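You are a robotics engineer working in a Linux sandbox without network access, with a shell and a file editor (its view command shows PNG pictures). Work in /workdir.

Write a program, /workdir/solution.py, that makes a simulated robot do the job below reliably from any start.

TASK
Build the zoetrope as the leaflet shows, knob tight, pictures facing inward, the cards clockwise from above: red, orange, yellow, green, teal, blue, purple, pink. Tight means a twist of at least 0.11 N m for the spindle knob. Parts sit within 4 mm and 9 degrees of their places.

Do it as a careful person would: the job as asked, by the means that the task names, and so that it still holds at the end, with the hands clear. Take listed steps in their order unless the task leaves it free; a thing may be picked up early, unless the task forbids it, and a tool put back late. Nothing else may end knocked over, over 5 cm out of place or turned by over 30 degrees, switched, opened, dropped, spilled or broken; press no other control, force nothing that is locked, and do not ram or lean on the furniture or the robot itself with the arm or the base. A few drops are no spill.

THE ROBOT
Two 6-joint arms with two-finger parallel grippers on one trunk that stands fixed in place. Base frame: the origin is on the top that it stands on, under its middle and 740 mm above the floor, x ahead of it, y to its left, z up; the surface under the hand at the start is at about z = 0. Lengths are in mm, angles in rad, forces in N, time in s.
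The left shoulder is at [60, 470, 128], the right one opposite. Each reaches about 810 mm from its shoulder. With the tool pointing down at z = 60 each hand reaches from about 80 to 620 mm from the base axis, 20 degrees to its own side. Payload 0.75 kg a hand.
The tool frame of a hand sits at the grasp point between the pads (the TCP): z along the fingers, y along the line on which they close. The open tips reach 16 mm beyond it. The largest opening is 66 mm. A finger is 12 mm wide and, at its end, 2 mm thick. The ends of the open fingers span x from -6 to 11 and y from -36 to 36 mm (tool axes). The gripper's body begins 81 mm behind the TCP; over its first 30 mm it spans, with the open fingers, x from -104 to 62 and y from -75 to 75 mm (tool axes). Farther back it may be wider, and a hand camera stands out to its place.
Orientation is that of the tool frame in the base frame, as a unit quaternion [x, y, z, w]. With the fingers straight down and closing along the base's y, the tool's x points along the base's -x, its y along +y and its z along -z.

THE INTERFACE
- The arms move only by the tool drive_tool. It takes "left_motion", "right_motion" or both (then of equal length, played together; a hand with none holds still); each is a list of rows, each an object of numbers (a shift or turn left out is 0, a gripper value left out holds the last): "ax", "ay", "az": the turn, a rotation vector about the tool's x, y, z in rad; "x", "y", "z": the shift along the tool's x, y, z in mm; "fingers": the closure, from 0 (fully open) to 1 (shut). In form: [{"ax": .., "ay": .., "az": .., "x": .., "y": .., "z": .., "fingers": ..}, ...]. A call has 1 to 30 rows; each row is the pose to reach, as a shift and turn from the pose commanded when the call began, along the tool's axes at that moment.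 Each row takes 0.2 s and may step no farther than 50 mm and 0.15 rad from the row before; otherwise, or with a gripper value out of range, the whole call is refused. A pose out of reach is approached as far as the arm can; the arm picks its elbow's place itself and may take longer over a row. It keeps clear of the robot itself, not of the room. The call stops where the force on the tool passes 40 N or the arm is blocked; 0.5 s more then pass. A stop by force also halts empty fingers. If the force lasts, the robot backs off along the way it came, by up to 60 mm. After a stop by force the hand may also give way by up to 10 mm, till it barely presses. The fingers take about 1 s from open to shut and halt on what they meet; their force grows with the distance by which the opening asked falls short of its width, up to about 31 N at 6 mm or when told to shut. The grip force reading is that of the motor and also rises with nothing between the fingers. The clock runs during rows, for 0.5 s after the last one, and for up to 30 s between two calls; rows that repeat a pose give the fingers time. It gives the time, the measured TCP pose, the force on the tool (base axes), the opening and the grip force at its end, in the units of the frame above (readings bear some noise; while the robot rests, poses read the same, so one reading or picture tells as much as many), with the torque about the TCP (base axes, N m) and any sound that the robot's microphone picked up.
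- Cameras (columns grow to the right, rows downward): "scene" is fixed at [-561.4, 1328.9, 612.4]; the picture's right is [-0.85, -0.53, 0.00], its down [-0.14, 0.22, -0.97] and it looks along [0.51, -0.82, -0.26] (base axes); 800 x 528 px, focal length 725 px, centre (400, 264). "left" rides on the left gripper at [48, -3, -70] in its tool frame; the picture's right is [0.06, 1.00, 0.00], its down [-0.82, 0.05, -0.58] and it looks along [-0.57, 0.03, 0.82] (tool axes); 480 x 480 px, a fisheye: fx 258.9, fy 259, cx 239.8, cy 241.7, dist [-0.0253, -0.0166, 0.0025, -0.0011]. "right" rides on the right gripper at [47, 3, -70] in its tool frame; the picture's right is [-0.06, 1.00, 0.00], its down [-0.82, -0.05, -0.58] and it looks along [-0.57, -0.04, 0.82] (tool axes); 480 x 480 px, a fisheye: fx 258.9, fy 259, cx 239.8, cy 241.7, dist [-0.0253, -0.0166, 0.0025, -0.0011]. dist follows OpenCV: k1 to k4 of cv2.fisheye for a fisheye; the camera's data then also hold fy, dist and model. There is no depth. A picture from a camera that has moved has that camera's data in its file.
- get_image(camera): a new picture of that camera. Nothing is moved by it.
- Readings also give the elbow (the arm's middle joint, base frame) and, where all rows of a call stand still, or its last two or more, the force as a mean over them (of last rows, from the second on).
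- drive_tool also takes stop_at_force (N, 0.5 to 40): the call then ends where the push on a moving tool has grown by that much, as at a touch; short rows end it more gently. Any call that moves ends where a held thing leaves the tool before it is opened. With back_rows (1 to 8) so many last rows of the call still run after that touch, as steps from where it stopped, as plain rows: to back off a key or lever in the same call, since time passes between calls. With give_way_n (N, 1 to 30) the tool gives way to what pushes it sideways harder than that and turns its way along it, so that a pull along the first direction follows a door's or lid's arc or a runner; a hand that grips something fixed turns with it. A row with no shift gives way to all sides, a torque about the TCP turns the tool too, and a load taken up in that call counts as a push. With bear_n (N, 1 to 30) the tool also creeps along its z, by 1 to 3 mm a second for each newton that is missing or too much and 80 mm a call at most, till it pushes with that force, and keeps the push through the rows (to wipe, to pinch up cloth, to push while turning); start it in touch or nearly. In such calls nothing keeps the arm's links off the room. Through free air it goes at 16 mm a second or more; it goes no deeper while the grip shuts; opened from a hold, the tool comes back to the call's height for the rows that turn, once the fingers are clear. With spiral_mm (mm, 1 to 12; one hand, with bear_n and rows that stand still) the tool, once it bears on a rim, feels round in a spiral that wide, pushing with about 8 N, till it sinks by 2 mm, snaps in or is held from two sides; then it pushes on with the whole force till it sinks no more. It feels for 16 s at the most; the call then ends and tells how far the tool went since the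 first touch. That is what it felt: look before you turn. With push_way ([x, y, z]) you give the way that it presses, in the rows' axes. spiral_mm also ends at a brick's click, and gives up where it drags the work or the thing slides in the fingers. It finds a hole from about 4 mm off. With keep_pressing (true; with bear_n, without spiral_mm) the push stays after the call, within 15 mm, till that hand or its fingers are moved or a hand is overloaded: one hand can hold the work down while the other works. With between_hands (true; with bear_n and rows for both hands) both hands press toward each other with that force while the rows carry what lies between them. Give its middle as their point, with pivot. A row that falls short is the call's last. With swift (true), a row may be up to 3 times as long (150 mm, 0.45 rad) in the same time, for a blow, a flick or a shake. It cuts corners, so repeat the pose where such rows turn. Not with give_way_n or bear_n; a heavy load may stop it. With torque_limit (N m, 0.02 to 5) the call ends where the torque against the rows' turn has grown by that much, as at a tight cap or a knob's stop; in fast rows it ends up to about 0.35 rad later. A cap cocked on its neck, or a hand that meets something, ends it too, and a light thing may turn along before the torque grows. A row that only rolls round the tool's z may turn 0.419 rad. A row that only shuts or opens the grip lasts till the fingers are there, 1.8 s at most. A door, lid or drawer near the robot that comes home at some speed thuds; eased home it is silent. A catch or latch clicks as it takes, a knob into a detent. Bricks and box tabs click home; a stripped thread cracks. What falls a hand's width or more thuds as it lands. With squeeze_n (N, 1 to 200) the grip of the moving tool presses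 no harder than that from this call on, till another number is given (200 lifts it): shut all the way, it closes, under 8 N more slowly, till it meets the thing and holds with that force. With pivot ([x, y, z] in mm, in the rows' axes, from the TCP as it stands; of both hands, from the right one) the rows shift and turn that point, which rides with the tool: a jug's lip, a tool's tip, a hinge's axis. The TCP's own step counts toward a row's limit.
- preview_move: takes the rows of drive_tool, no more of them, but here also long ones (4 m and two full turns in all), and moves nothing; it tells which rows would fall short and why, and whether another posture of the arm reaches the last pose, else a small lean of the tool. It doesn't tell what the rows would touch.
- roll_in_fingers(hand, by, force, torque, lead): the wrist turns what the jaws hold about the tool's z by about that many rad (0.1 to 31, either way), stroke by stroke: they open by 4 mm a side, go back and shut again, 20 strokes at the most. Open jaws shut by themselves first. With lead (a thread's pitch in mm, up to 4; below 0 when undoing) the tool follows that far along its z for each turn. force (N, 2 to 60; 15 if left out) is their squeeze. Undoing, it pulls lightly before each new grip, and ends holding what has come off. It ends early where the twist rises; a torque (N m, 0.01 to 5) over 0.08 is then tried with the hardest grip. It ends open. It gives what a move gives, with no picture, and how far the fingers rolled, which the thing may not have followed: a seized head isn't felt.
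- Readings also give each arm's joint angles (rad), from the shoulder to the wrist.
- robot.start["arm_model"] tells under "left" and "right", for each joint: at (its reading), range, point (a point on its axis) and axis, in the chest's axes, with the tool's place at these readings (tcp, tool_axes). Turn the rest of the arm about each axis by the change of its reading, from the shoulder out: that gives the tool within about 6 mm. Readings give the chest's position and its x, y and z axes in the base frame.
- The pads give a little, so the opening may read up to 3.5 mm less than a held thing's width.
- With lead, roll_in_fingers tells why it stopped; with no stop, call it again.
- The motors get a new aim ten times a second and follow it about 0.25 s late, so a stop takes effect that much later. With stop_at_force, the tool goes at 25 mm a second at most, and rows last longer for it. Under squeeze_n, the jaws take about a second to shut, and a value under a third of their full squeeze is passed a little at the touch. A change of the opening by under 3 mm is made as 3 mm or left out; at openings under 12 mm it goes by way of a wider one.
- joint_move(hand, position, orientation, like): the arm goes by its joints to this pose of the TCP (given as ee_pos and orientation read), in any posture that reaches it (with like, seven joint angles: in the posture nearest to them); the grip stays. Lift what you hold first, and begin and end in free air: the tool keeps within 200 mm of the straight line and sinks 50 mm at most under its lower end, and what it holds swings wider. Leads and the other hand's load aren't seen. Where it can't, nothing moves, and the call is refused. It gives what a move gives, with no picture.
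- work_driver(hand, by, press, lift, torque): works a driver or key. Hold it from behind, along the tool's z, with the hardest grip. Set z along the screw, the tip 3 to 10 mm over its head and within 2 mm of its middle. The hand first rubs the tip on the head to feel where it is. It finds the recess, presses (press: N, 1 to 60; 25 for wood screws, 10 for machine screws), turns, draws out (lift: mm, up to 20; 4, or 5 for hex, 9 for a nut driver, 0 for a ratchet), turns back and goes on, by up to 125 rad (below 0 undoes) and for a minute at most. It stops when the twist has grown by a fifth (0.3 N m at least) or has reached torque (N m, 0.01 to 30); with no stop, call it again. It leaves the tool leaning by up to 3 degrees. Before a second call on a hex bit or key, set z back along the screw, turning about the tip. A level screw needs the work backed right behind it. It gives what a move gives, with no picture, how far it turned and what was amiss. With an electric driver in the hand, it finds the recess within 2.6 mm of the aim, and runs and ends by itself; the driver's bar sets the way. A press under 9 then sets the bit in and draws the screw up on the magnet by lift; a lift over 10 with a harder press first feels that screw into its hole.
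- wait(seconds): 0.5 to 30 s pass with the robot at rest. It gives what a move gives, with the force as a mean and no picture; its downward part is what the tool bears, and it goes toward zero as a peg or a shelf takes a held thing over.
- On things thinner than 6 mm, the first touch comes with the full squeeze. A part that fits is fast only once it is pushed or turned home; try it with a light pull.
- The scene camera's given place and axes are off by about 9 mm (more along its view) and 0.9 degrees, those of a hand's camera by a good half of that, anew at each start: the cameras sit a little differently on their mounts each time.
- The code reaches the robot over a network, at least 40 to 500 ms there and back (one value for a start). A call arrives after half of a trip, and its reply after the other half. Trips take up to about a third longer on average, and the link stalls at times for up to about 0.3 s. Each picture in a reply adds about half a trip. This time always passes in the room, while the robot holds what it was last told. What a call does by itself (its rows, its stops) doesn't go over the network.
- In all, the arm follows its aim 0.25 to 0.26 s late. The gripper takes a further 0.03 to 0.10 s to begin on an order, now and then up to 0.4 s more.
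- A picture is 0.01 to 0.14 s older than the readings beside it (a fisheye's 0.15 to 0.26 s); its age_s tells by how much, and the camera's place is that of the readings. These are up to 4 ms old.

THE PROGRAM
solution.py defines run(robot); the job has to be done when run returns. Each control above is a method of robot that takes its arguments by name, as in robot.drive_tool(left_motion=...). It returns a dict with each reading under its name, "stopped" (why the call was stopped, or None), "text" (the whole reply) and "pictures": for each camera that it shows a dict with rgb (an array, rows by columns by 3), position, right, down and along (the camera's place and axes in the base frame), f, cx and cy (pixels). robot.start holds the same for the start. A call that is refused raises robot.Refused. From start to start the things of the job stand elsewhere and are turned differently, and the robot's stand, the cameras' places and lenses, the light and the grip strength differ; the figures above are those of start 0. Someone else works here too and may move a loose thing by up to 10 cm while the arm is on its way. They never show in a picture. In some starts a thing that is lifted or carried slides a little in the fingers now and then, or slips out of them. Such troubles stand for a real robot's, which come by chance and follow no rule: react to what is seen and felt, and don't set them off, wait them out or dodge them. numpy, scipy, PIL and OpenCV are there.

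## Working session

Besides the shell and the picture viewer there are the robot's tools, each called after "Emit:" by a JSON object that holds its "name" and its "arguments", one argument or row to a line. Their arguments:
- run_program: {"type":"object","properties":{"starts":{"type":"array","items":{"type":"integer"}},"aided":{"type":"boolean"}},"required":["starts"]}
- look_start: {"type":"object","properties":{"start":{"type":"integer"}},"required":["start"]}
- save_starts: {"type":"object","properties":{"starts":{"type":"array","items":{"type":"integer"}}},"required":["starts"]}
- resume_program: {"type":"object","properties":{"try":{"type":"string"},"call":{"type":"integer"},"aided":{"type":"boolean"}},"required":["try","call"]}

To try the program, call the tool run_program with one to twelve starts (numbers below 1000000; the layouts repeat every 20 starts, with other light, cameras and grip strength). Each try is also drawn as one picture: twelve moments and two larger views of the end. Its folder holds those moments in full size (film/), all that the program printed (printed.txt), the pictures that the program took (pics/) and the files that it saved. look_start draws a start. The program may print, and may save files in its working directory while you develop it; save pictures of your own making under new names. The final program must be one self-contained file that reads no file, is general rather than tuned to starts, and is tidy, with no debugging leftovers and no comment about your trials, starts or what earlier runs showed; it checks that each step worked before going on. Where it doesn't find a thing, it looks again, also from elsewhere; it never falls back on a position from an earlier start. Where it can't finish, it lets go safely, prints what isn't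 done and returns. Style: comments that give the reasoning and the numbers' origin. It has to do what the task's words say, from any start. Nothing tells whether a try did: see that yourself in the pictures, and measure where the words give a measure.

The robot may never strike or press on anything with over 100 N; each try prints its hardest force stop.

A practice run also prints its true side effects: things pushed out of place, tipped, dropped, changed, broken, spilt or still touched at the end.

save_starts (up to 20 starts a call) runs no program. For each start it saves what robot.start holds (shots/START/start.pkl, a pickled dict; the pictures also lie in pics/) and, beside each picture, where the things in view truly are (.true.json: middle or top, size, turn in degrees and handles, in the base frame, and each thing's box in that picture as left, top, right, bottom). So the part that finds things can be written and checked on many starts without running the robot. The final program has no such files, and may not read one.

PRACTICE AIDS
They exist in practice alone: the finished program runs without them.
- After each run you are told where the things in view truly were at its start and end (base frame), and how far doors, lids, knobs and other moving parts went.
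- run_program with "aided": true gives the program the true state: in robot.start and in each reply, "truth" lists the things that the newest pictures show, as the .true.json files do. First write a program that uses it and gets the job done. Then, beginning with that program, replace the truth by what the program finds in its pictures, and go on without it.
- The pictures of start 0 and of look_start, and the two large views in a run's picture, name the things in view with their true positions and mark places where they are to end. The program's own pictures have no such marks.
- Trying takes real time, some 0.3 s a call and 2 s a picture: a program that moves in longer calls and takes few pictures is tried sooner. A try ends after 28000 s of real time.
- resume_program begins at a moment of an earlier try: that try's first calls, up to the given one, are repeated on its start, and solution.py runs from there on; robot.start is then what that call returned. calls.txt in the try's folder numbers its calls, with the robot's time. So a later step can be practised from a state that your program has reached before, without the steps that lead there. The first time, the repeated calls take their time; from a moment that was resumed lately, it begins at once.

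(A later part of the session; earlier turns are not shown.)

```bash
cd /workdir && ls && cat build.sh && wc -l src/*.py devrun.py devhook.py dev.py
```

```text
__pycache__
all004.pkl
build.sh
dev.py
devhook.py
devrun.py
e1.py
e2.py
e3.py
e4.py
e5.py
e6.py
e7.py
e8.py
ecommon.py
fing.pkl
fing.py
kin0.py
lib.py
mont.py
pics
runs
shots
solution.py
src
start0
sum.py
t1.py
t10.py
t11.py
t12.py
t13.py
t14.py
t15.py
t16.py
t17.py
t18.py
t19.py
t2.py
t3.py
t4.py
t5.py
t6.py
t7.py
t8.py
t9.py
v
vis0.py
#!/bin/bash
# usage: build.sh [experiment files...]  (none = final)
cd /workdir; cat src/p*.py > lib.py
if [ $# -eq 0 ]; then cp lib.py solution.py; else cat lib.py devhook.py "$@" > solution.py; fi
python3 -c "import ast;ast.parse(open('solution.py').read())"
  124 src/p0_head.py
  290 src/p1_view.py
  289 src/p2_parts.py
  272 src/p3_arm.py
  554 src/p4_job.py
   66 devrun.py
   63 devhook.py
   44 dev.py
 1702 total
```

```bash
cd /workdir && cat src/p0_head.py src/p1_view.py
```

```text
"""Builds the zoetrope in the leaflet's order: collar, turntable, knob, then the eight cards.

The arms are soft and their readings are some millimetres and degrees off, so nothing is aimed by
the readings alone. Every hand picture is located on the grid of the kit board. These fixes
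calibrate the arm as the job goes on, and the fingers' outline tells where the camera sits on the
hand. All places are kept in the board frame: its origin lies on the table under the board's
middle, x runs across the board away from the robot, y along it to the left, z up.
Lengths are in mm and angles in rad unless a name says otherwise.
"""
import copy
from collections import namedtuple

import cv2
import numpy as np
from scipy import ndimage
from scipy.spatial.transform import Rotation

DEG = np.pi / 180
UP = np.array([0.0, 0.0, 1.0])

# The kit's sizes, measured in hand pictures that were laid flat by the grid.
BOARD_HALF = np.array([130.0, 340.0])
BOARD_TOP = 7.0
PITCH = 20.0                          # of the printed grid
GRID_PHASE = np.array([0.0, 10.0])    # 12 by 33 cells: a line in the middle across, a cell along
STAND_HALF, STAND_TOP = 44.5, 25.0
SHAFT_TOP, SPINDLE_TOP = 71.0, 83.0   # an 8 mm shaft that ends in 12 mm of M6 thread
DISC_R, DISC_H = 71.9, 7.8
SLOT_R, SLOT_HALF, SLOT_GAP = 62.05, 13.15, 1.63    # half the slot's length and half its width
CARD_HALF, CARD_H, CARD_THICK, TAB_HALF, TAB_H = 22.0, 80.0, 3.0, 13.0, 8.0
PANEL_HALF, BAND_H = 19.25, 15.5      # the white picture, and the band of colour above it
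CARD_TOP, HOLDER_TOP = 89.0, 25.0     # as a card stands in its holder

# A round part's name, radius and height, the radius of its hole, and its middle's height once built in.
Round = namedtuple("Round", "name radius height hole home")
COLLAR = Round("collar", 12.0, 16.0, 4.33, STAND_TOP + 8.0)
HUB = Round("turntable", 15.0, 30.0, 4.3, STAND_TOP + 16.0 + 15.0)
KNOB = Round("knob", 13.3, 14.0, 3.1, SHAFT_TOP + 8.0)
BRASS_R = 4.6                         # the knob's threaded insert
DISC_LEVEL = DISC_H - HUB.height / 2    # the disc's top, from the hub's middle
DISC_TOP = HUB.home + DISC_LEVEL

# Tints are the logarithms of red and of blue over green, with the board as the white balance.
BOARD_COLOUR = np.array([73.0, 96.0, 84.0])
BOARD, TABLE, GREY, WOOD = (-0.26, -0.13), (-0.15, 0.14), (0.03, -0.06), (0.19, -0.34)
CARDS = {"red": (1.24, -0.24), "orange": (0.71, -1.34), "yellow": (0.23, -1.75), "green": (-0.67, -0.93),
         "teal": (-1.32, -0.10), "blue": (-0.54, 0.61), "purple": (0.52, 0.77), "pink": (0.51, 0.15)}


class Trouble(Exception):
    """A step did not work."""


def rot(v):
    """The matrix of a rotation vector."""
    return cv2.Rodrigues(np.asarray(v, float))[0]


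def rotvec(R):
    return Rotation.from_matrix(R).as_rotvec()


def about_z(angle):
    return rot(UP * angle)


def unit(v):
    return v / (np.linalg.norm(v, axis=-1, keepdims=True) + 1e-12)


def heading(angle):
    """Level unit vectors at these angles from the board's x."""
    angle = np.asarray(angle, float)
    return np.stack([np.cos(angle), np.sin(angle), 0 * angle], -1)


def wrap(angle, period=2 * np.pi):
    return (angle + period / 2) % period - period / 2


def at_height(p, z):
    return np.array([p[0], p[1], z], float)


def hand_down(yaw, lean=0.0):
    """Tool axes with the fingers down. The camera looks toward heading(yaw); a positive lean
    swings the fingertips that way too, about the line on which the fingers close."""
    return about_z(yaw) @ np.diag([-1.0, 1.0, -1.0]) @ rot([0, -lean, 0])


def yaw_of(R):
    """The heading of a level part's x, from its axes."""
    return np.arctan2(R[1, 0], R[0, 0])


def tilt_of(R):
    return np.arccos(min(abs(R[2, 2]), 1))


def raised(pose, by):
    return pose[0] + by * UP, pose[1]


def compose(frame, pose):
    """A pose (place, axes) that is given in a frame, taken out of that frame."""
    return frame[0] + frame[1] @ pose[0], frame[1] @ pose[1]


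def within(frame, pose):
    """A pose as seen in a frame."""
    return frame[1].T @ (pose[0] - frame[0]), frame[1].T @ pose[1]


def robust_step(J, e, scale, stiffness=0.0, offset=0.0):
    """One Gauss-Newton step that ignores residuals well beyond scale. stiffness pulls each
    parameter, which now lies at offset, back to zero."""
    w = 1 / (1 + (e / scale) ** 2) ** 2
    H = J.T @ (J * w[:, None]) + np.diag(stiffness * np.ones(J.shape[1]) + 1e-9)
    return -np.linalg.solve(H, J.T @ (w * e) + stiffness * offset), H


def jacobian(f, x, step=1e-4):
    f0 = f(x)
    return f0, np.stack([(f(x + d) - f0) / step for d in np.eye(len(x)) * step], -1)


# ---------------------------------------------------------------------------------------------
# Pictures, and where they were taken from
# ---------------------------------------------------------------------------------------------

class View:
    """A fisheye picture with the camera's axes R and place p in some frame."""

    def __init__(self, picture, R=np.eye(3), p=np.zeros(3)):
        self.picture, self.R, self.p = picture, R, p
        self.rgb = np.asarray(picture["rgb"], np.float32)
        self.soft = smooth(self.rgb, 0.7)
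        self.focal = np.array([picture["f"], picture["fy"]], float)
        self.centre = np.array([picture["cx"], picture["cy"]], float)
        self.dist = np.array(picture["dist"], float)
        self.tool = None        # the hand's pose when the picture was taken
        self.located = False    # whether the grid confirmed the camera's pose
        self.hidden = np.zeros(self.rgb.shape[:2], bool)
        board = is_board(smooth(self.rgb, 1.5))
        even = self.soft * (BOARD_COLOUR / np.median(self.soft[board], 0) if board.sum() > 500 else 1)
        self.tint = (np.log(even[..., ::2] + 1) - np.log(even[..., 1:2] + 1)).astype(np.float32)

    def _bend(self, angle):
        a2, k = angle * angle, self.dist
        return angle * (1 + a2 * (k[0] + a2 * (k[1] + a2 * (k[2] + a2 * k[3]))))

    def pixels(self, points, pose=None):
        R, p = pose or (self.R, self.p)
        local = (np.asarray(points, float) - p) @ R
        radius = np.hypot(local[..., 0], local[..., 1]) + 1e-12
        angle = np.minimum(np.arctan2(radius, local[..., 2]), 1.45)
        return local[..., :2] * (self._bend(angle) / radius)[..., None] * self.focal + self.centre

    def own_rays(self, pixels):
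        """Lines of sight in the camera's own axes."""
        m = (np.asarray(pixels, float) - self.centre) / self.focal
        radius = np.hypot(m[..., 0], m[..., 1]) + 1e-12
        table = np.linspace(0, 1.45, 600)
        angle = np.interp(radius, self._bend(table), table)
        return np.concatenate([m * (np.sin(angle) / radius)[..., None], np.cos(angle)[..., None]], -1)

    def rays(self, pixels):
        return self.own_rays(pixels) @ self.R.T

    def on_level(self, pixels, z):
        d = self.rays(pixels)
        return self.p + d * ((z - self.p[2]) / np.minimum(d[..., 2], -1e-3))[..., None]

    def sees(self, points):
        """Whether these points lie inside the lens's circle and are not behind a finger."""
        px = self.pixels(points)
        inside = (np.linalg.norm(px - self.centre, axis=-1) < 262) & (np.abs(px - 239.5) < 237).all(-1)
        index = np.clip(px.round().astype(int), 0, 479)
        return inside & ~self.hidden[index[..., 1], index[..., 0]]

    def hide(self, corners):
        """Marks what lies behind this flat polygon as hidden."""
        t = np.linspace(0, 1, 8, endpoint=False)[:, None, None]
        outline = (corners + t * (np.roll(corners, -1, 0) - corners)).transpose(1, 0, 2).reshape(-1, 3)
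        mask, px = self.hidden.astype(np.uint8), [self.pixels(outline).round().astype(np.int32)]
        self.hidden = cv2.polylines(cv2.fillPoly(mask, px, 1), px, True, 1, 9) > 0

    def from_hand(self):
        """The same view in the tool frame."""
        view = copy.copy(self)
        view.p, view.R = within(self.tool, (self.p, self.R))
        return view

    def like(self, tint, spread=0.1):
        """For each pixel, from 0 to 1, how well it matches this tint."""
        return 1 / (1 + (((self.tint - np.float32(tint)) ** 2).sum(2) / np.float32(spread ** 2)) ** 2)

    def at(self, image, points):
        return sample(image, self.pixels(points))


def sample(image, pixels):
    """The image between its pixels, at an array of (column, row)."""
    shape = pixels.shape[:-1]
    flat = pixels.reshape(-1, 2).astype(np.float32)
    padded = np.resize(flat, (-(-len(flat) // 512), 512, 2))    # remap wants a modest 2-D map
    out = cv2.remap(image, padded[..., 0], padded[..., 1], cv2.INTER_LINEAR, borderMode=cv2.BORDER_REPLICATE)
    return out.reshape(-1, *image.shape[2:])[:len(flat)].reshape(shape + image.shape[2:])


def smooth(image, sigma):
    return cv2.GaussianBlur(image, (0, 0), sigma)


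def shrink(mask, size):
    return cv2.erode(mask.astype(np.uint8), np.ones((size, size))) > 0


# Colours are told by the ratios of their channels, which exposure and shadows leave alone.
def is_board(c):
    return (c[..., 1] > 1.12 * c[..., 0]) & (c[..., 1] > 1.02 * c[..., 2]) & (c[..., 1] > 25) \
        & (c[..., 2] > 0.85 * c[..., 0])


def is_table(c):
    return (c[..., 2] > 1.2 * c[..., 0]) & (c[..., 2] > 1.1 * c[..., 1]) & (c[..., 2] > 45)


def ridge_points(level, sigma, strength, allowed):
    """Middles of thin bright lines to a fraction of a pixel, and the directions across them."""
    gx, gy, gxx, gyy, gxy = (ndimage.gaussian_filter(level, sigma, order=order)
                             for order in ((0, 1), (1, 0), (0, 2), (2, 0), (1, 1)))
    root = np.hypot((gxx - gyy) / 2, gxy)
    across, along = (gxx + gyy) / 2 - root, (gxx + gyy) / 2 + root
    angle = 0.5 * np.arctan2(2 * gxy, gxx - gyy) + np.pi / 2
    nx, ny = np.cos(angle), np.sin(angle)
    t = -(gx * nx + gy * ny) / np.minimum(across, -1e-9)
    ok = allowed & (across < -strength) & (np.abs(along) < -0.4 * across) \
        & (np.abs(t * nx) <= 0.55) & (np.abs(t * ny) <= 0.55)
    rows, cols = np.nonzero(ok)
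    normals = np.c_[nx[ok], ny[ok]]
    return np.c_[cols, rows] + t[ok, None] * normals, normals


def fit_grid(view):
    """Refines the view's rough pose on the board's grid, up to whole cells. Returns the axes, the
    place and their covariance (turn, then shift), or None where too little grid shows."""
    board = shrink(is_board(smooth(view.rgb, 1.5)), 5)
    px, normal = ridge_points(np.log(view.rgb.mean(2) + 8), 1.2, 0.008, board)
    if len(px) < 200:
        return None
    ray, beside = view.own_rays(px), view.own_rays(px + normal)

    # The plane through the lens and a grid line holds one of the board's axes: that levels the view.
    planes = unit(np.cross(ray, view.own_rays(px + normal[:, ::-1] * [-1, 1])))
    R = view.R
    for scale in (0.15, 0.1, 0.07, 0.05, 0.05):
        turned = planes @ R.T
        along = (np.abs(turned[:, 1]) < np.abs(turned[:, 0])).astype(int)
        e = turned[np.arange(len(px)), along]
        R = rot(robust_step(np.cross(turned, np.eye(3)[along]), e, scale, 3.0, rotvec(R @ view.R.T))[0]) @ R
    keep = (np.abs(e) < 0.2) & ((ray @ R.T)[:, 2] < -0.35)
    if keep.sum() < 200:
        return None
    ray, beside, axis = ray[keep], beside[keep], 1 - along[keep]
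    each = np.arange(len(axis))

    # The level is good to a degree only, so the height and phase are first read in small patches.
    d = ray @ R.T
    flat, height = d[:, :2] / -d[:, 2:], view.p[2] - BOARD_TOP
    heights = height + np.arange(-25.0, 25.0)
    seeds = []
    for k in np.linspace(0, len(axis) - 1, 16).astype(int):
        reach = np.linalg.norm(flat - flat[k], axis=1) * height
        waves = np.stack([np.exp(2j * np.pi / PITCH * heights[:, None]
                                 * (flat[(reach < 45) & (axis == a), a] - flat[k, a])).sum(1) for a in (0, 1)], 1)
        j = np.abs(waves).prod(1).argmax()
        place = GRID_PHASE - np.angle(waves[j]) * PITCH / (2 * np.pi) - heights[j] * flat[k]
        seeds.append((np.abs(waves[j]).prod(), at_height(place, heights[j] + BOARD_TOP), reach))
    seeds.sort(key=lambda seed: -seed[0])

    # From a patch the fit grows outward; its residuals are pixels from the nearest grid line.
    best, level = None, R
    for _, p, reach in [(0, view.p, seeds[0][2])] + seeds[:4]:
        R = view.R if best is None else level
        for radius, scale in ((45, 2), (45, 1), (65, 1), (90, 1), (130, 1), (190, 1), (280, 1), (900, 0.7),
                              (900, 0.5), (900, 0.5)):
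            d, d2 = ray @ R.T, beside @ R.T
            t = (BOARD_TOP - p[2]) / d[:, 2]
            hit = p[axis] + d[each, axis] * t
            per_pixel = np.abs(p[axis] + d2[each, axis] * (BOARD_TOP - p[2]) / d2[:, 2] - hit) + 1e-6
            slope = np.eye(3)[axis]
            slope[:, 2] = -d[each, axis] / d[:, 2]
            J = np.c_[np.cross(d * t[:, None], slope), slope] / per_pixel[:, None]
            e = wrap(hit - GRID_PHASE[axis], PITCH) / per_pixel
            step, H = robust_step(J[reach < radius], e[reach < radius], scale, np.repeat([2e3, 0.01], 3))
            R, p = rot(step[:3]) @ R, p + step[3:]
        share = (np.abs(e) < 0.7).mean()
        if best is None or share > best[0]:
            best = (share, R, p, H, min(((np.abs(e) < 0.7) & (axis == a)).sum() for a in (0, 1)))
        if share > 0.85:
            break
    share, R, p, H, fewest = best
    if share < 0.6 or fewest < 60:
        return None
    p = at_height(view.p[:2] + wrap(p[:2] - view.p[:2], PITCH), p[2])
    return R, p, np.linalg.inv(H)    # as if each point were a pixel off: neighbours err together


def settle_cell(view, expected, spread):
    """Moves the view by whole cells to where the board's outline fits the picture: no green
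    outside it, no table inside it. Where no edge shows, the expected place decides."""
    colour = smooth(view.rgb, 1.5)
    ground = []
    for mask in (is_board(colour), is_table(colour)):
        rows, cols = np.nonzero(shrink(mask, 5)[::3, ::3])
        px = 3.0 * np.c_[cols, rows]
        ground.append(view.on_level(px[view.rays(px)[:, 2] < -0.45], BOARD_TOP)[:, :2])
    weight = np.linalg.inv(spread + np.eye(2) * 4)
    span = np.clip(np.round(4 * np.sqrt(np.diag(spread) + 4) / PITCH), 1, 12).astype(int)
    costs = {}
    for i in range(-span[0], span[0] + 1):
        for j in range(-span[1], span[1] + 1):
            shift = PITCH * np.array([i, j])
            wrong = (np.abs(ground[0] + shift) > BOARD_HALF + 2).any(1).sum() \
                + (np.abs(ground[1] + shift) < BOARD_HALF - 3).all(1).sum()
            off = view.p[:2] + shift - expected[:2]
            costs[i, j] = wrong + 2 * off @ weight @ off
    view.p = view.p + at_height(PITCH * np.array(min(costs, key=costs.get)), 0)


# The outline of the +y finger in the tool frame, with y counted from its inner face at the tip:
# the two corners of the tip, the far inner edge's root, and two points on the near outer edge.
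# Triangulated from hand pictures at several openings.
FINGER = np.array([[6.86, -0.07, 15.55], [-1.51, -0.10, 15.55], [-26.45, 6.94, -52.41],
                   [7.87, 1.02, 17.66], [17.91, 23.0, -32.55]])
TIP = np.array([2.7, 0.0, 15.55])    # the middle between the fingertips


def finger_outline(view, mount, width):
    """Pixels along both fingers' outlines and the directions that lead out of the fingers."""
    pixels, normals = [], []
    for side in (1, -1):
        corners = (FINGER + [0, width / 2, 0]) * [1, side, 1]
        for a, b, t, sign in ((0, 1, np.linspace(0.15, 0.85, 8), 1), (1, 2, np.linspace(0.04, 0.92, 24), 1),
                              (3, 4, np.linspace(0.06, 0.85, 16), -1)):
            points = corners[a] + t[:, None] * (corners[b] - corners[a])
            px = view.pixels(points, mount)
            along = unit(view.pixels(points + 0.001 * (corners[b] - corners[a]), mount) - px)
            pixels.append(px)
            normals.append(along[:, ::-1] * [-1, 1] * side * sign)
    return np.vstack(pixels), np.vstack(normals)


def finger_mask(view, mount, width):
    """The part of the picture that the fingers hide."""
    mask = np.zeros(view.rgb.shape[:2], np.uint8)
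    for side in (1, -1):
        corners = (FINGER + [0, width / 2, 0]) * [1, side, 1]
        t = np.linspace(0, 1, 10)[:, None]
        edge = view.pixels(np.vstack([corners[4] + t * (corners[3] - corners[4]), corners[0],
                                      corners[1] + t * (corners[2] - corners[1])]), mount)
        rim = 240 + side * 260
        edge = np.vstack([[rim, edge[0, 1] + 10], edge, [edge[-1, 0], 500], [rim, 500]])
        cv2.fillPoly(mask, [edge.round().astype(np.int32)], 1)
    return cv2.dilate(mask, np.ones((5, 5))) > 0


def strongest_edges(level, pixels, normals, reach):
    """Along each normal, the pixel where the level rises most steeply, and that rise."""
    t = np.arange(-reach - 1, reach + 1.01, 0.5)
    profile = sample(level, pixels[:, None] + t[:, None] * normals[:, None])
    rise = profile[:, 2:] - profile[:, :-2]
    k, each = rise[:, 1:-1].argmax(1) + 1, np.arange(len(pixels))
    a, b, c = rise[each, k - 1], rise[each, k], rise[each, k + 1]
    fine = np.clip(0.5 * (a - c) / np.minimum(a - 2 * b + c, -1e-6), -1, 1)
    return pixels + (t[k + 1] + 0.5 * fine)[:, None] * normals, np.where((b >= a) & (b >= c), b, 0)


def fit_mount(shots, nominal):
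    """The camera's axes and place in the tool frame, from (view, opening) pairs of the empty hand.
    The stated mount is off by some 4 mm and 6 mrad on each axis."""
    def mount(x):
        return rot(x[3:] * 1e-3) @ nominal[0], nominal[1] + x[:3]

    levels = [smooth(view.rgb.mean(2), 0.8) for view, _ in shots]
    view, width = shots[0]
    root, sideways = np.sqrt(levels[0] + 4), np.arange(-11.0, 11.1)
    tries = []
    for dx in np.arange(-12, 12.1, 1.5):
        for dz in np.arange(-14, 14.1, 2):
            px, normal = finger_outline(view, mount(np.array([dx, 0, dz, 0, 0, 0])), width)
            slope = finger_outline(view, mount(np.array([dx, 1, dz, 0, 0, 0])), width)[0] - px
            px = px + sideways[:, None, None] * slope
            contrast = np.clip(sample(root, px + 3 * normal) - sample(root, px - 3 * normal), -2, 2).sum(1)
            tries.append((contrast.max(), dx, sideways[contrast.argmax()], dz))
    x = np.array(max(tries)[1:] + (0, 0, 0))
    for reach in (8, 5, 3, 2, 2):
        seen = []
        for (view, width), level in zip(shots, levels):
            px, normal = finger_outline(view, mount(x), width)
            edge, rise = strongest_edges(level, px, normal, reach)
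            seen.append((view, width, edge, normal, rise > 4))

        def residuals(y):    # in half pixels, the scatter of an edge point
            return np.hstack([2 * ((finger_outline(v, mount(y), w)[0] - edge) * normal).sum(1)[ok]
                              for v, w, edge, normal, ok in seen])

        for _ in range(3):
            e, J = jacobian(residuals, x)
            x = x + robust_step(J, e, 1.5 * reach, np.repeat([4.0, 6.0], 3) ** -2, x)[0]
    if (np.abs(e) < 1.5).sum() < 50 * len(shots):
        raise Trouble("the fingers' outline is not found in the hand picture")
    return mount(x)
```

```bash
cd /workdir && cat src/p2_parts.py
```

```text
# ---------------------------------------------------------------------------------------------
# The parts in the pictures
# ---------------------------------------------------------------------------------------------
# A part's edges are an array of rows (point, tangent, outward) in its own frame; outward leads off
# the face that the edge bounds. Its pose is (place, axes).

def ring(radius, z, count=36, outward=1):
    out = heading(np.arange(count) * 2 * np.pi / count)
    return np.stack([radius * out + z * UP, np.cross(UP, out), outward * out], 1)


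def line(a, b, outward, count):
    a, b = np.array(a, float), np.array(b, float)
    return np.array([[a + t * (b - a), unit(b - a), outward] for t in (np.arange(count) + 0.5) / count])


def placed(edges, pose):
    edges = edges @ pose[1].T
    edges[:, 0] += pose[0]
    return edges


def first_edges(view, edges, reach):
    """Scans each edge from its face outward, reach pixels to either side, for the first clear change
    of colour. Returns the pixels found, the directions scanned, and where there was any."""
    px = view.pixels(edges[:, 0])
    normal = unit(view.pixels(edges[:, 0] + 0.01 * edges[:, 1]) - px)[:, ::-1] * [-1, 1]
    normal *= np.sign(((view.pixels(edges[:, 0] + 0.01 * edges[:, 2]) - px) * normal).sum(1))[:, None]
    t = np.arange(-reach - 1, reach + 1.01, 0.5)
    scan = px[:, None] + t[:, None] * normal[:, None]
    profile = sum(sample(view.soft, scan + k * normal[:, None, ::-1] * [-1, 1]) for k in (-1, 0, 1)) / 3
    change = np.linalg.norm(profile[:, 2:] - profile[:, :-2], axis=2)
    a, b, c = change[:, :-2], change[:, 1:-1], change[:, 2:]
    peak = (b >= a) & (b > c) & (b > np.maximum(0.35 * change.max(1, keepdims=True), 4))
    k, each = peak.argmax(1), np.arange(len(px))
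    a, b, c = a[each, k], b[each, k], c[each, k]
    offset = t[k + 2] + 0.25 * (a - c) / np.minimum(a - 2 * b + c, -1e-6)
    return px + offset[:, None] * normal, normal, peak.any(1)


def fit_part(views, edges, pose, shift, turn, reaches=(6, 4, 3, 2)):
    """Refines a part's pose, which may be off by shift along and by turn about each axis.
    Also returns how much of the edges in view fits, from 0 to 1."""
    def moved(x):
        return pose[0] + x[:3], rot(x[3:]) @ pose[1]

    x, stiffness = np.zeros(6), np.maximum(np.r_[shift * np.ones(3), turn * np.ones(3)], 1e-5) ** -2
    for reach in reaches:
        seen, total, now = [], 0, placed(edges, moved(x))
        for view in views:
            px, normal, found = first_edges(view, now, reach)
            shown = view.sees(now[:, 0])
            seen.append((view, edges[found & shown, 0], px[found & shown], normal[found & shown]))
            total += shown.sum()

        def residuals(y):    # in pixels, since neighbouring edge points err together
            p, R = moved(y)
            return np.hstack([((v.pixels(p + own @ R.T) - px) * normal).sum(1) for v, own, px, normal in seen])

        for _ in range(3):
            e, J = jacobian(residuals, x)
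            x = x + robust_step(J, e, reach / 2, stiffness, x)[0]
    return moved(x), np.exp(-e ** 2).sum() / max(total, 20)


def face_edges(part):
    """The top face of a round part, about the part's middle. Its side is left out: that mirrors the ground."""
    top = part.height / 2
    edges = [ring(part.radius, top, 42), ring(part.hole, top, 18, -1)]
    if part is KNOB:
        edges[1] = ring(BRASS_R, top, 18, -1)
    return np.vstack(edges)


def turntable_edges():
    """The turntable about its hub's middle: the disc's rim and slots, and the top of the hub."""
    z = DISC_LEVEL
    slot = np.vstack([line([SLOT_R + s * SLOT_GAP, -12, z], [SLOT_R + s * SLOT_GAP, 12, z], [-s, 0, 0], 5) for s in (1, -1)]
                     + [line([SLOT_R - 1, s * SLOT_HALF, z], [SLOT_R + 1, s * SLOT_HALF, z], [0, -s, 0], 2) for s in (1, -1)])
    return np.vstack([ring(DISC_R, z, 64)] + [slot @ about_z(k * np.pi / 4).T for k in range(8)])


def stand_edges():
    """The top of the stand's plate, between the blocks of the nest that it sits in."""
    side = np.vstack([line([STAND_HALF, a, 0], [STAND_HALF, b, 0], [1, 0, 0], n)
                      for a, b, n in ((-42, -38, 2), (-10, 10, 8), (38, 42, 2))])
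    return np.vstack([side @ about_z(k * np.pi / 2).T for k in range(4)])


def panel_edges():
    """A card's picture side, about the middle of the card's top; the picture faces along -x."""
    x, low = -CARD_THICK / 2, HOLDER_TOP + 4 - CARD_TOP
    return np.vstack([line([x, -PANEL_HALF, -BAND_H], [x, PANEL_HALF, -BAND_H], UP, 10),
                      line([x, -CARD_HALF, 0], [x, CARD_HALF, 0], UP, 10)]
                     + [line([x, s * PANEL_HALF, -BAND_H], [x, s * PANEL_HALF, low], [0, s, 0], 8) for s in (1, -1)]
                     + [line([x, s * CARD_HALF, 0], [x, s * CARD_HALF, -BAND_H], [0, s, 0], 4) for s in (1, -1)])


# The searched ground in steps of 2 mm: the board and the table around it, up to the leaflet.
GROUND = np.stack(np.meshgrid(np.arange(-330.0, 190, 2), np.arange(-470.0, 470, 2), 0.0, indexing="ij"), -1)[:, :, 0]


def spots(views, z, inner, outer):
    """Places at height z where a patch is ringed by something else, with a score and the view, the
    best first. inner and outer are (function that scores a view's pixels, least radius, greatest radius)."""
    found = []
    for view in views:
        points = GROUND + z * UP
        shown = (view.sees(points) & (unit(points - view.p)[..., 2] < -0.5)).astype(np.float32)
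        score = 1.0
        for scorer, least, greatest in (inner, outer):
            r = np.hypot(*np.mgrid[-greatest:greatest + 1:2, -greatest:greatest + 1:2])
            kernel = ((r >= least) & (r <= greatest)).astype(np.float32)
            weight = np.maximum(cv2.filter2D(shown, -1, kernel), 0.75 * kernel.sum())
            score = score * cv2.filter2D(view.at(scorer(view), points) * shown, -1, kernel) / weight
        peaks = (score == ndimage.maximum_filter(score, 15)) & (score > 0.25)
        found += [(s, p, view) for s, p in zip(score[peaks], points[peaks])]
    return sorted(found, key=lambda spot: -spot[0])


def grey(view):
    return view.like(GREY, 0.16)


def wooden(view):
    return view.like(WOOD, 0.16)


def ground(view):
    return np.maximum(view.like(BOARD, 0.12), view.like(TABLE, 0.12))


def surface(place):
    """The height of what a loose part would stand on here."""
    return BOARD_TOP if (np.abs(place[:2]) < BOARD_HALF).all() else 0.0


def face_centre(view, part, place):
    """The middle of the part's top face near this place and at its height, and a score from 0 to 1.
    Brightness does not tell the parts apart, as the black knob may glint. The ring round the middle
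    does: the collar's bore is darker than its face, the knob's brass is brighter."""
    steps = np.arange(-9, 9.1, 0.75)
    places = place + np.stack(np.meshgrid(steps, steps, 0.0), -1).reshape(-1, 3)
    red = np.log(view.soft[..., 0] + 10)
    sign, radius = (1, 3.8) if part is KNOB else (-1, 3.2)
    middle, face = (np.sort(sign * view.at(red, places[:, None] + ring(r, 0, 12)[:, 0]), 1) for r in (radius, 7.8))
    score = middle[:, :6].mean(1) - face[:, -3:].mean(1)
    best = places[score.argmax()]
    return best, min(score.max() / 0.2, 1) * view.sees(best)


def find_round(views, part):
    """Sightings of the loose collar or knob as (score, middle of its top face, view), the best first.
    Their height is a guess, so each is a line of sight rather than a place."""
    found = []
    for score, place, view in spots(views, 18.0, (grey, 6, 10), (ground, 20, 26))[:12]:
        centre, match = face_centre(view, part, place)
        if score * match > 0.3:
            found.append((score * match, centre, view))
    return sorted(found, key=lambda sighting: -sighting[0])


def fit_round(sightings, part):
    """The part's pose from sightings of it, and how well it fits. It stands level unless a tilted
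    pose, as on the board's edge, fits clearly better."""
    views, edges, (_, top, view) = [s[2] for s in sightings], face_edges(part), sightings[0]
    z = surface(view.on_level(view.pixels(top), 20.0)) + part.height
    level = fit_part(views, edges, (view.on_level(view.pixels(top), z) - part.height / 2 * UP, np.eye(3)),
                     [3, 3, 0.3], 0, (4, 3, 2))
    axes = [rot(heading(k * np.pi / 4) * 30 * DEG) for k in range(8)]
    tilted = max((fit_part(views, edges, (top - R[:, 2] * part.height / 2, R), 3, [0.3, 0.3, 0], (4, 3, 2)) for R in axes),
                 key=lambda fit: fit[1])
    return tilted if tilted[1] > level[1] + 0.12 else level


def slot_phase(view, centre):
    """The angle of one of the eight slots, for a level disc whose top has this centre."""
    angles = np.arange(360) * DEG
    slots, inside = (centre + r * heading(angles) for r in (SLOT_R, SLOT_R - 6))
    contrast = np.linalg.norm(view.at(view.soft, slots) - view.at(view.soft, inside), axis=1)
    usable = view.sees(slots) & view.sees(inside) & (view.at(grey(view), inside) > 0.5)
    if usable.sum() < 45:
        return 0.0
    contrast = np.minimum(contrast[usable], np.percentile(contrast[usable], 70))
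    return np.angle(((contrast - contrast.mean()) * np.exp(8j * angles[usable])).sum()) / 8


def best_step(view, image, poses, inside, outside):
    """Of these poses of a part, the one for which the image is highest at its points inside
    against its points outside, and that step."""
    places, axes = (np.array(a) for a in zip(*poses))
    inside, outside = (places[:, None] + points @ axes.transpose(0, 2, 1) for points in (inside, outside))
    shown = view.sees(inside) & view.sees(outside)
    steps = ((view.at(image, inside) - view.at(image, outside)) * shown).sum(1) / np.maximum(shown.sum(1), shown.shape[1] / 3)
    return poses[steps.argmax()], steps.max()


def match_rim(view, poses):
    """Of these poses of the turntable, the one that is greyest inside the rim against outside."""
    return best_step(view, grey(view), poses, *(ring(DISC_R + d, DISC_LEVEL, 64)[:, 0] for d in (-2.5, 2.5)))[0]


def fit_turntable(view, middle):
    """The loose turntable's pose near this middle of its hub, and how well it fits."""
    steps = np.arange(-12.0, 12.1, 2)
    pose = match_rim(view, [(middle + [x, y, z], np.eye(3)) for x in steps for y in steps for z in (-4, 0, 4)])
    pose = fit_part([view], ring(DISC_R, DISC_LEVEL, 64), pose, 3, [0.02, 0.02, 0], (4, 3))[0]
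    pose = pose[0], pose[1] @ about_z(slot_phase(view, pose[0] + DISC_LEVEL * UP))
    return fit_part([view], np.vstack([turntable_edges(), face_edges(HUB)]), pose, 2, [0.03, 0.03, 0.1], (3, 2))


def find_part(views, part):
    """The pose of a loose round part in these views, or None."""
    if part is HUB:    # a wooden hub in a grey disc
        fits = [fit_turntable(view, view.on_level(view.pixels(place), 27.0) - 7 * UP)
                for _, place, view in spots(views, 28.0, (wooden, 4, 12), (grey, 34, 54))[:3]]
    else:
        sightings = find_round(views, part)
        fits = [fit_round([s for s in sightings if np.linalg.norm(s[1] - first[1]) < 12][:3], part) for first in sightings[:3]]
    pose, match = max(fits, key=lambda fit: fit[1], default=(None, 0))
    return pose if match > 0.55 else None


def find_stand(views):
    """The pose of the top of the stand's plate, or None: a wooden square on the board."""
    for _, place, view in spots(views, STAND_TOP, (wooden, 0, 44), (lambda v: 1 - wooden(v), 66, 76))[:3]:
        pose, share = fit_part([view], stand_edges(), (place, np.eye(3)), [8, 8, 0], [0, 0, 0.05], (12, 8, 5, 3, 2))
        if share > 0.5:
            return pose
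    return None


def find_card(views, colour):
    """The middle of the top of this card in its holder, or None. The holders are fixed on the board
    and show the pictures to the robot: a band of the card's colour over a white panel."""
    places = GROUND[(np.abs(GROUND[..., :2]) < BOARD_HALF).all(-1)] + CARD_TOP * UP
    band = np.array([[-1.5, y, z] for y in (-19, -9, 0, 9, 19) for z in (-4, -12)])
    panel = np.array([[-1.5, y, z] for y in (-15, 0, 15) for z in (-20, -24)])
    fronts = []
    for view in views:
        tinted = view.like(CARDS[colour], 0.12 + 0.2 * np.hypot(*CARDS[colour]))
        near = places[(view.at(tinted, places - 8 * UP) > 0.5) & (places[:, 0] > view.p[0] + 40)]
        if len(near):
            score = (view.at(tinted, near[:, None] + band) * view.sees(near[:, None] + band)).mean(1) \
                * view.at(view.like(GREY, 0.2), near[:, None] + panel).mean(1)
            if score.max() > 0.4:
                fronts.append((score.max(), near[score.argmax()], view))
    if not fronts:
        return None
    place = max(fronts, key=lambda front: front[0])[1]
    views = [view for _, p, view in fronts if np.linalg.norm(p - place) < 10]
    pose, share = fit_part(views, panel_edges(), (place, np.eye(3)), [3, 3, 0], 0, (3, 2, 2))
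    return pose[0] if share > 0.5 else None


def turned(pose, centre, turn):
    R = rot(turn)
    return centre + R @ (pose[0] - centre), R @ pose[1]


def fit_held_card(view, pose, pinch):
    """A held card's pose in the tool frame, from its last one. The hand's camera sees the card edge-on,
    as a tan strip. The strip's far end tells how far the card has slid down, its near end how it has
    pivoted between the pads, and its sides how it hangs across them."""
    view = view.from_hand()
    view.hidden = np.zeros_like(view.hidden)    # the strip lies in front of the fingers
    tan = np.clip(view.tint[..., 0] - view.tint[..., 1], 0.05, 0.5)
    eye = within(pose, (view.p, view.R))[0]
    near, shoulder = np.sign(eye[1]), TAB_H - CARD_H

    def points(xs, ys, zs):
        return np.stack(np.meshgrid(xs, near * np.array(ys, float), zs), -1).reshape(-1, 3)

    def refine(poses, inside, outside):
        best, step = best_step(view, tan, poses, inside, outside)
        return best if step > 0.12 else pose

    across, depths = [-0.7, 0, 0.7], np.arange(shoulder + 3, shoulder + 36, 3)
    sides = [s for s in (1, -1) if s * eye[0] < CARD_THICK / 2]    # where no face shows beside the strip
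    for _ in range(2):
        pose = refine([(pose[0] - s * pose[1][:, 2], pose[1]) for s in np.arange(-4, 10, 0.25)],
                      points(across, -CARD_HALF + np.array([0.7, 1.5, 3]), 0), points(across, -CARD_HALF - np.array([0.7, 1.5, 3]), 0))
        pose = refine([turned(pose, pinch, pose[1][:, 0] * a) for a in np.arange(-0.25, 0.25, 0.002)],
                      points(across, CARD_HALF - np.array([0.5, 1.5, 3]), shoulder), points(across, CARD_HALF + np.array([0.5, 1.5, 3]), shoulder))
        pose = refine([turned(pose, pinch, pose[1][:, 1] * a) for a in np.arange(-0.045, 0.045, 0.001)],
                      *(points([s * (CARD_THICK / 2 + d * k) for s in sides for k in (0.3, 0.7)], [CARD_HALF], depths) for d in (-1, 1)))
    return pose
```

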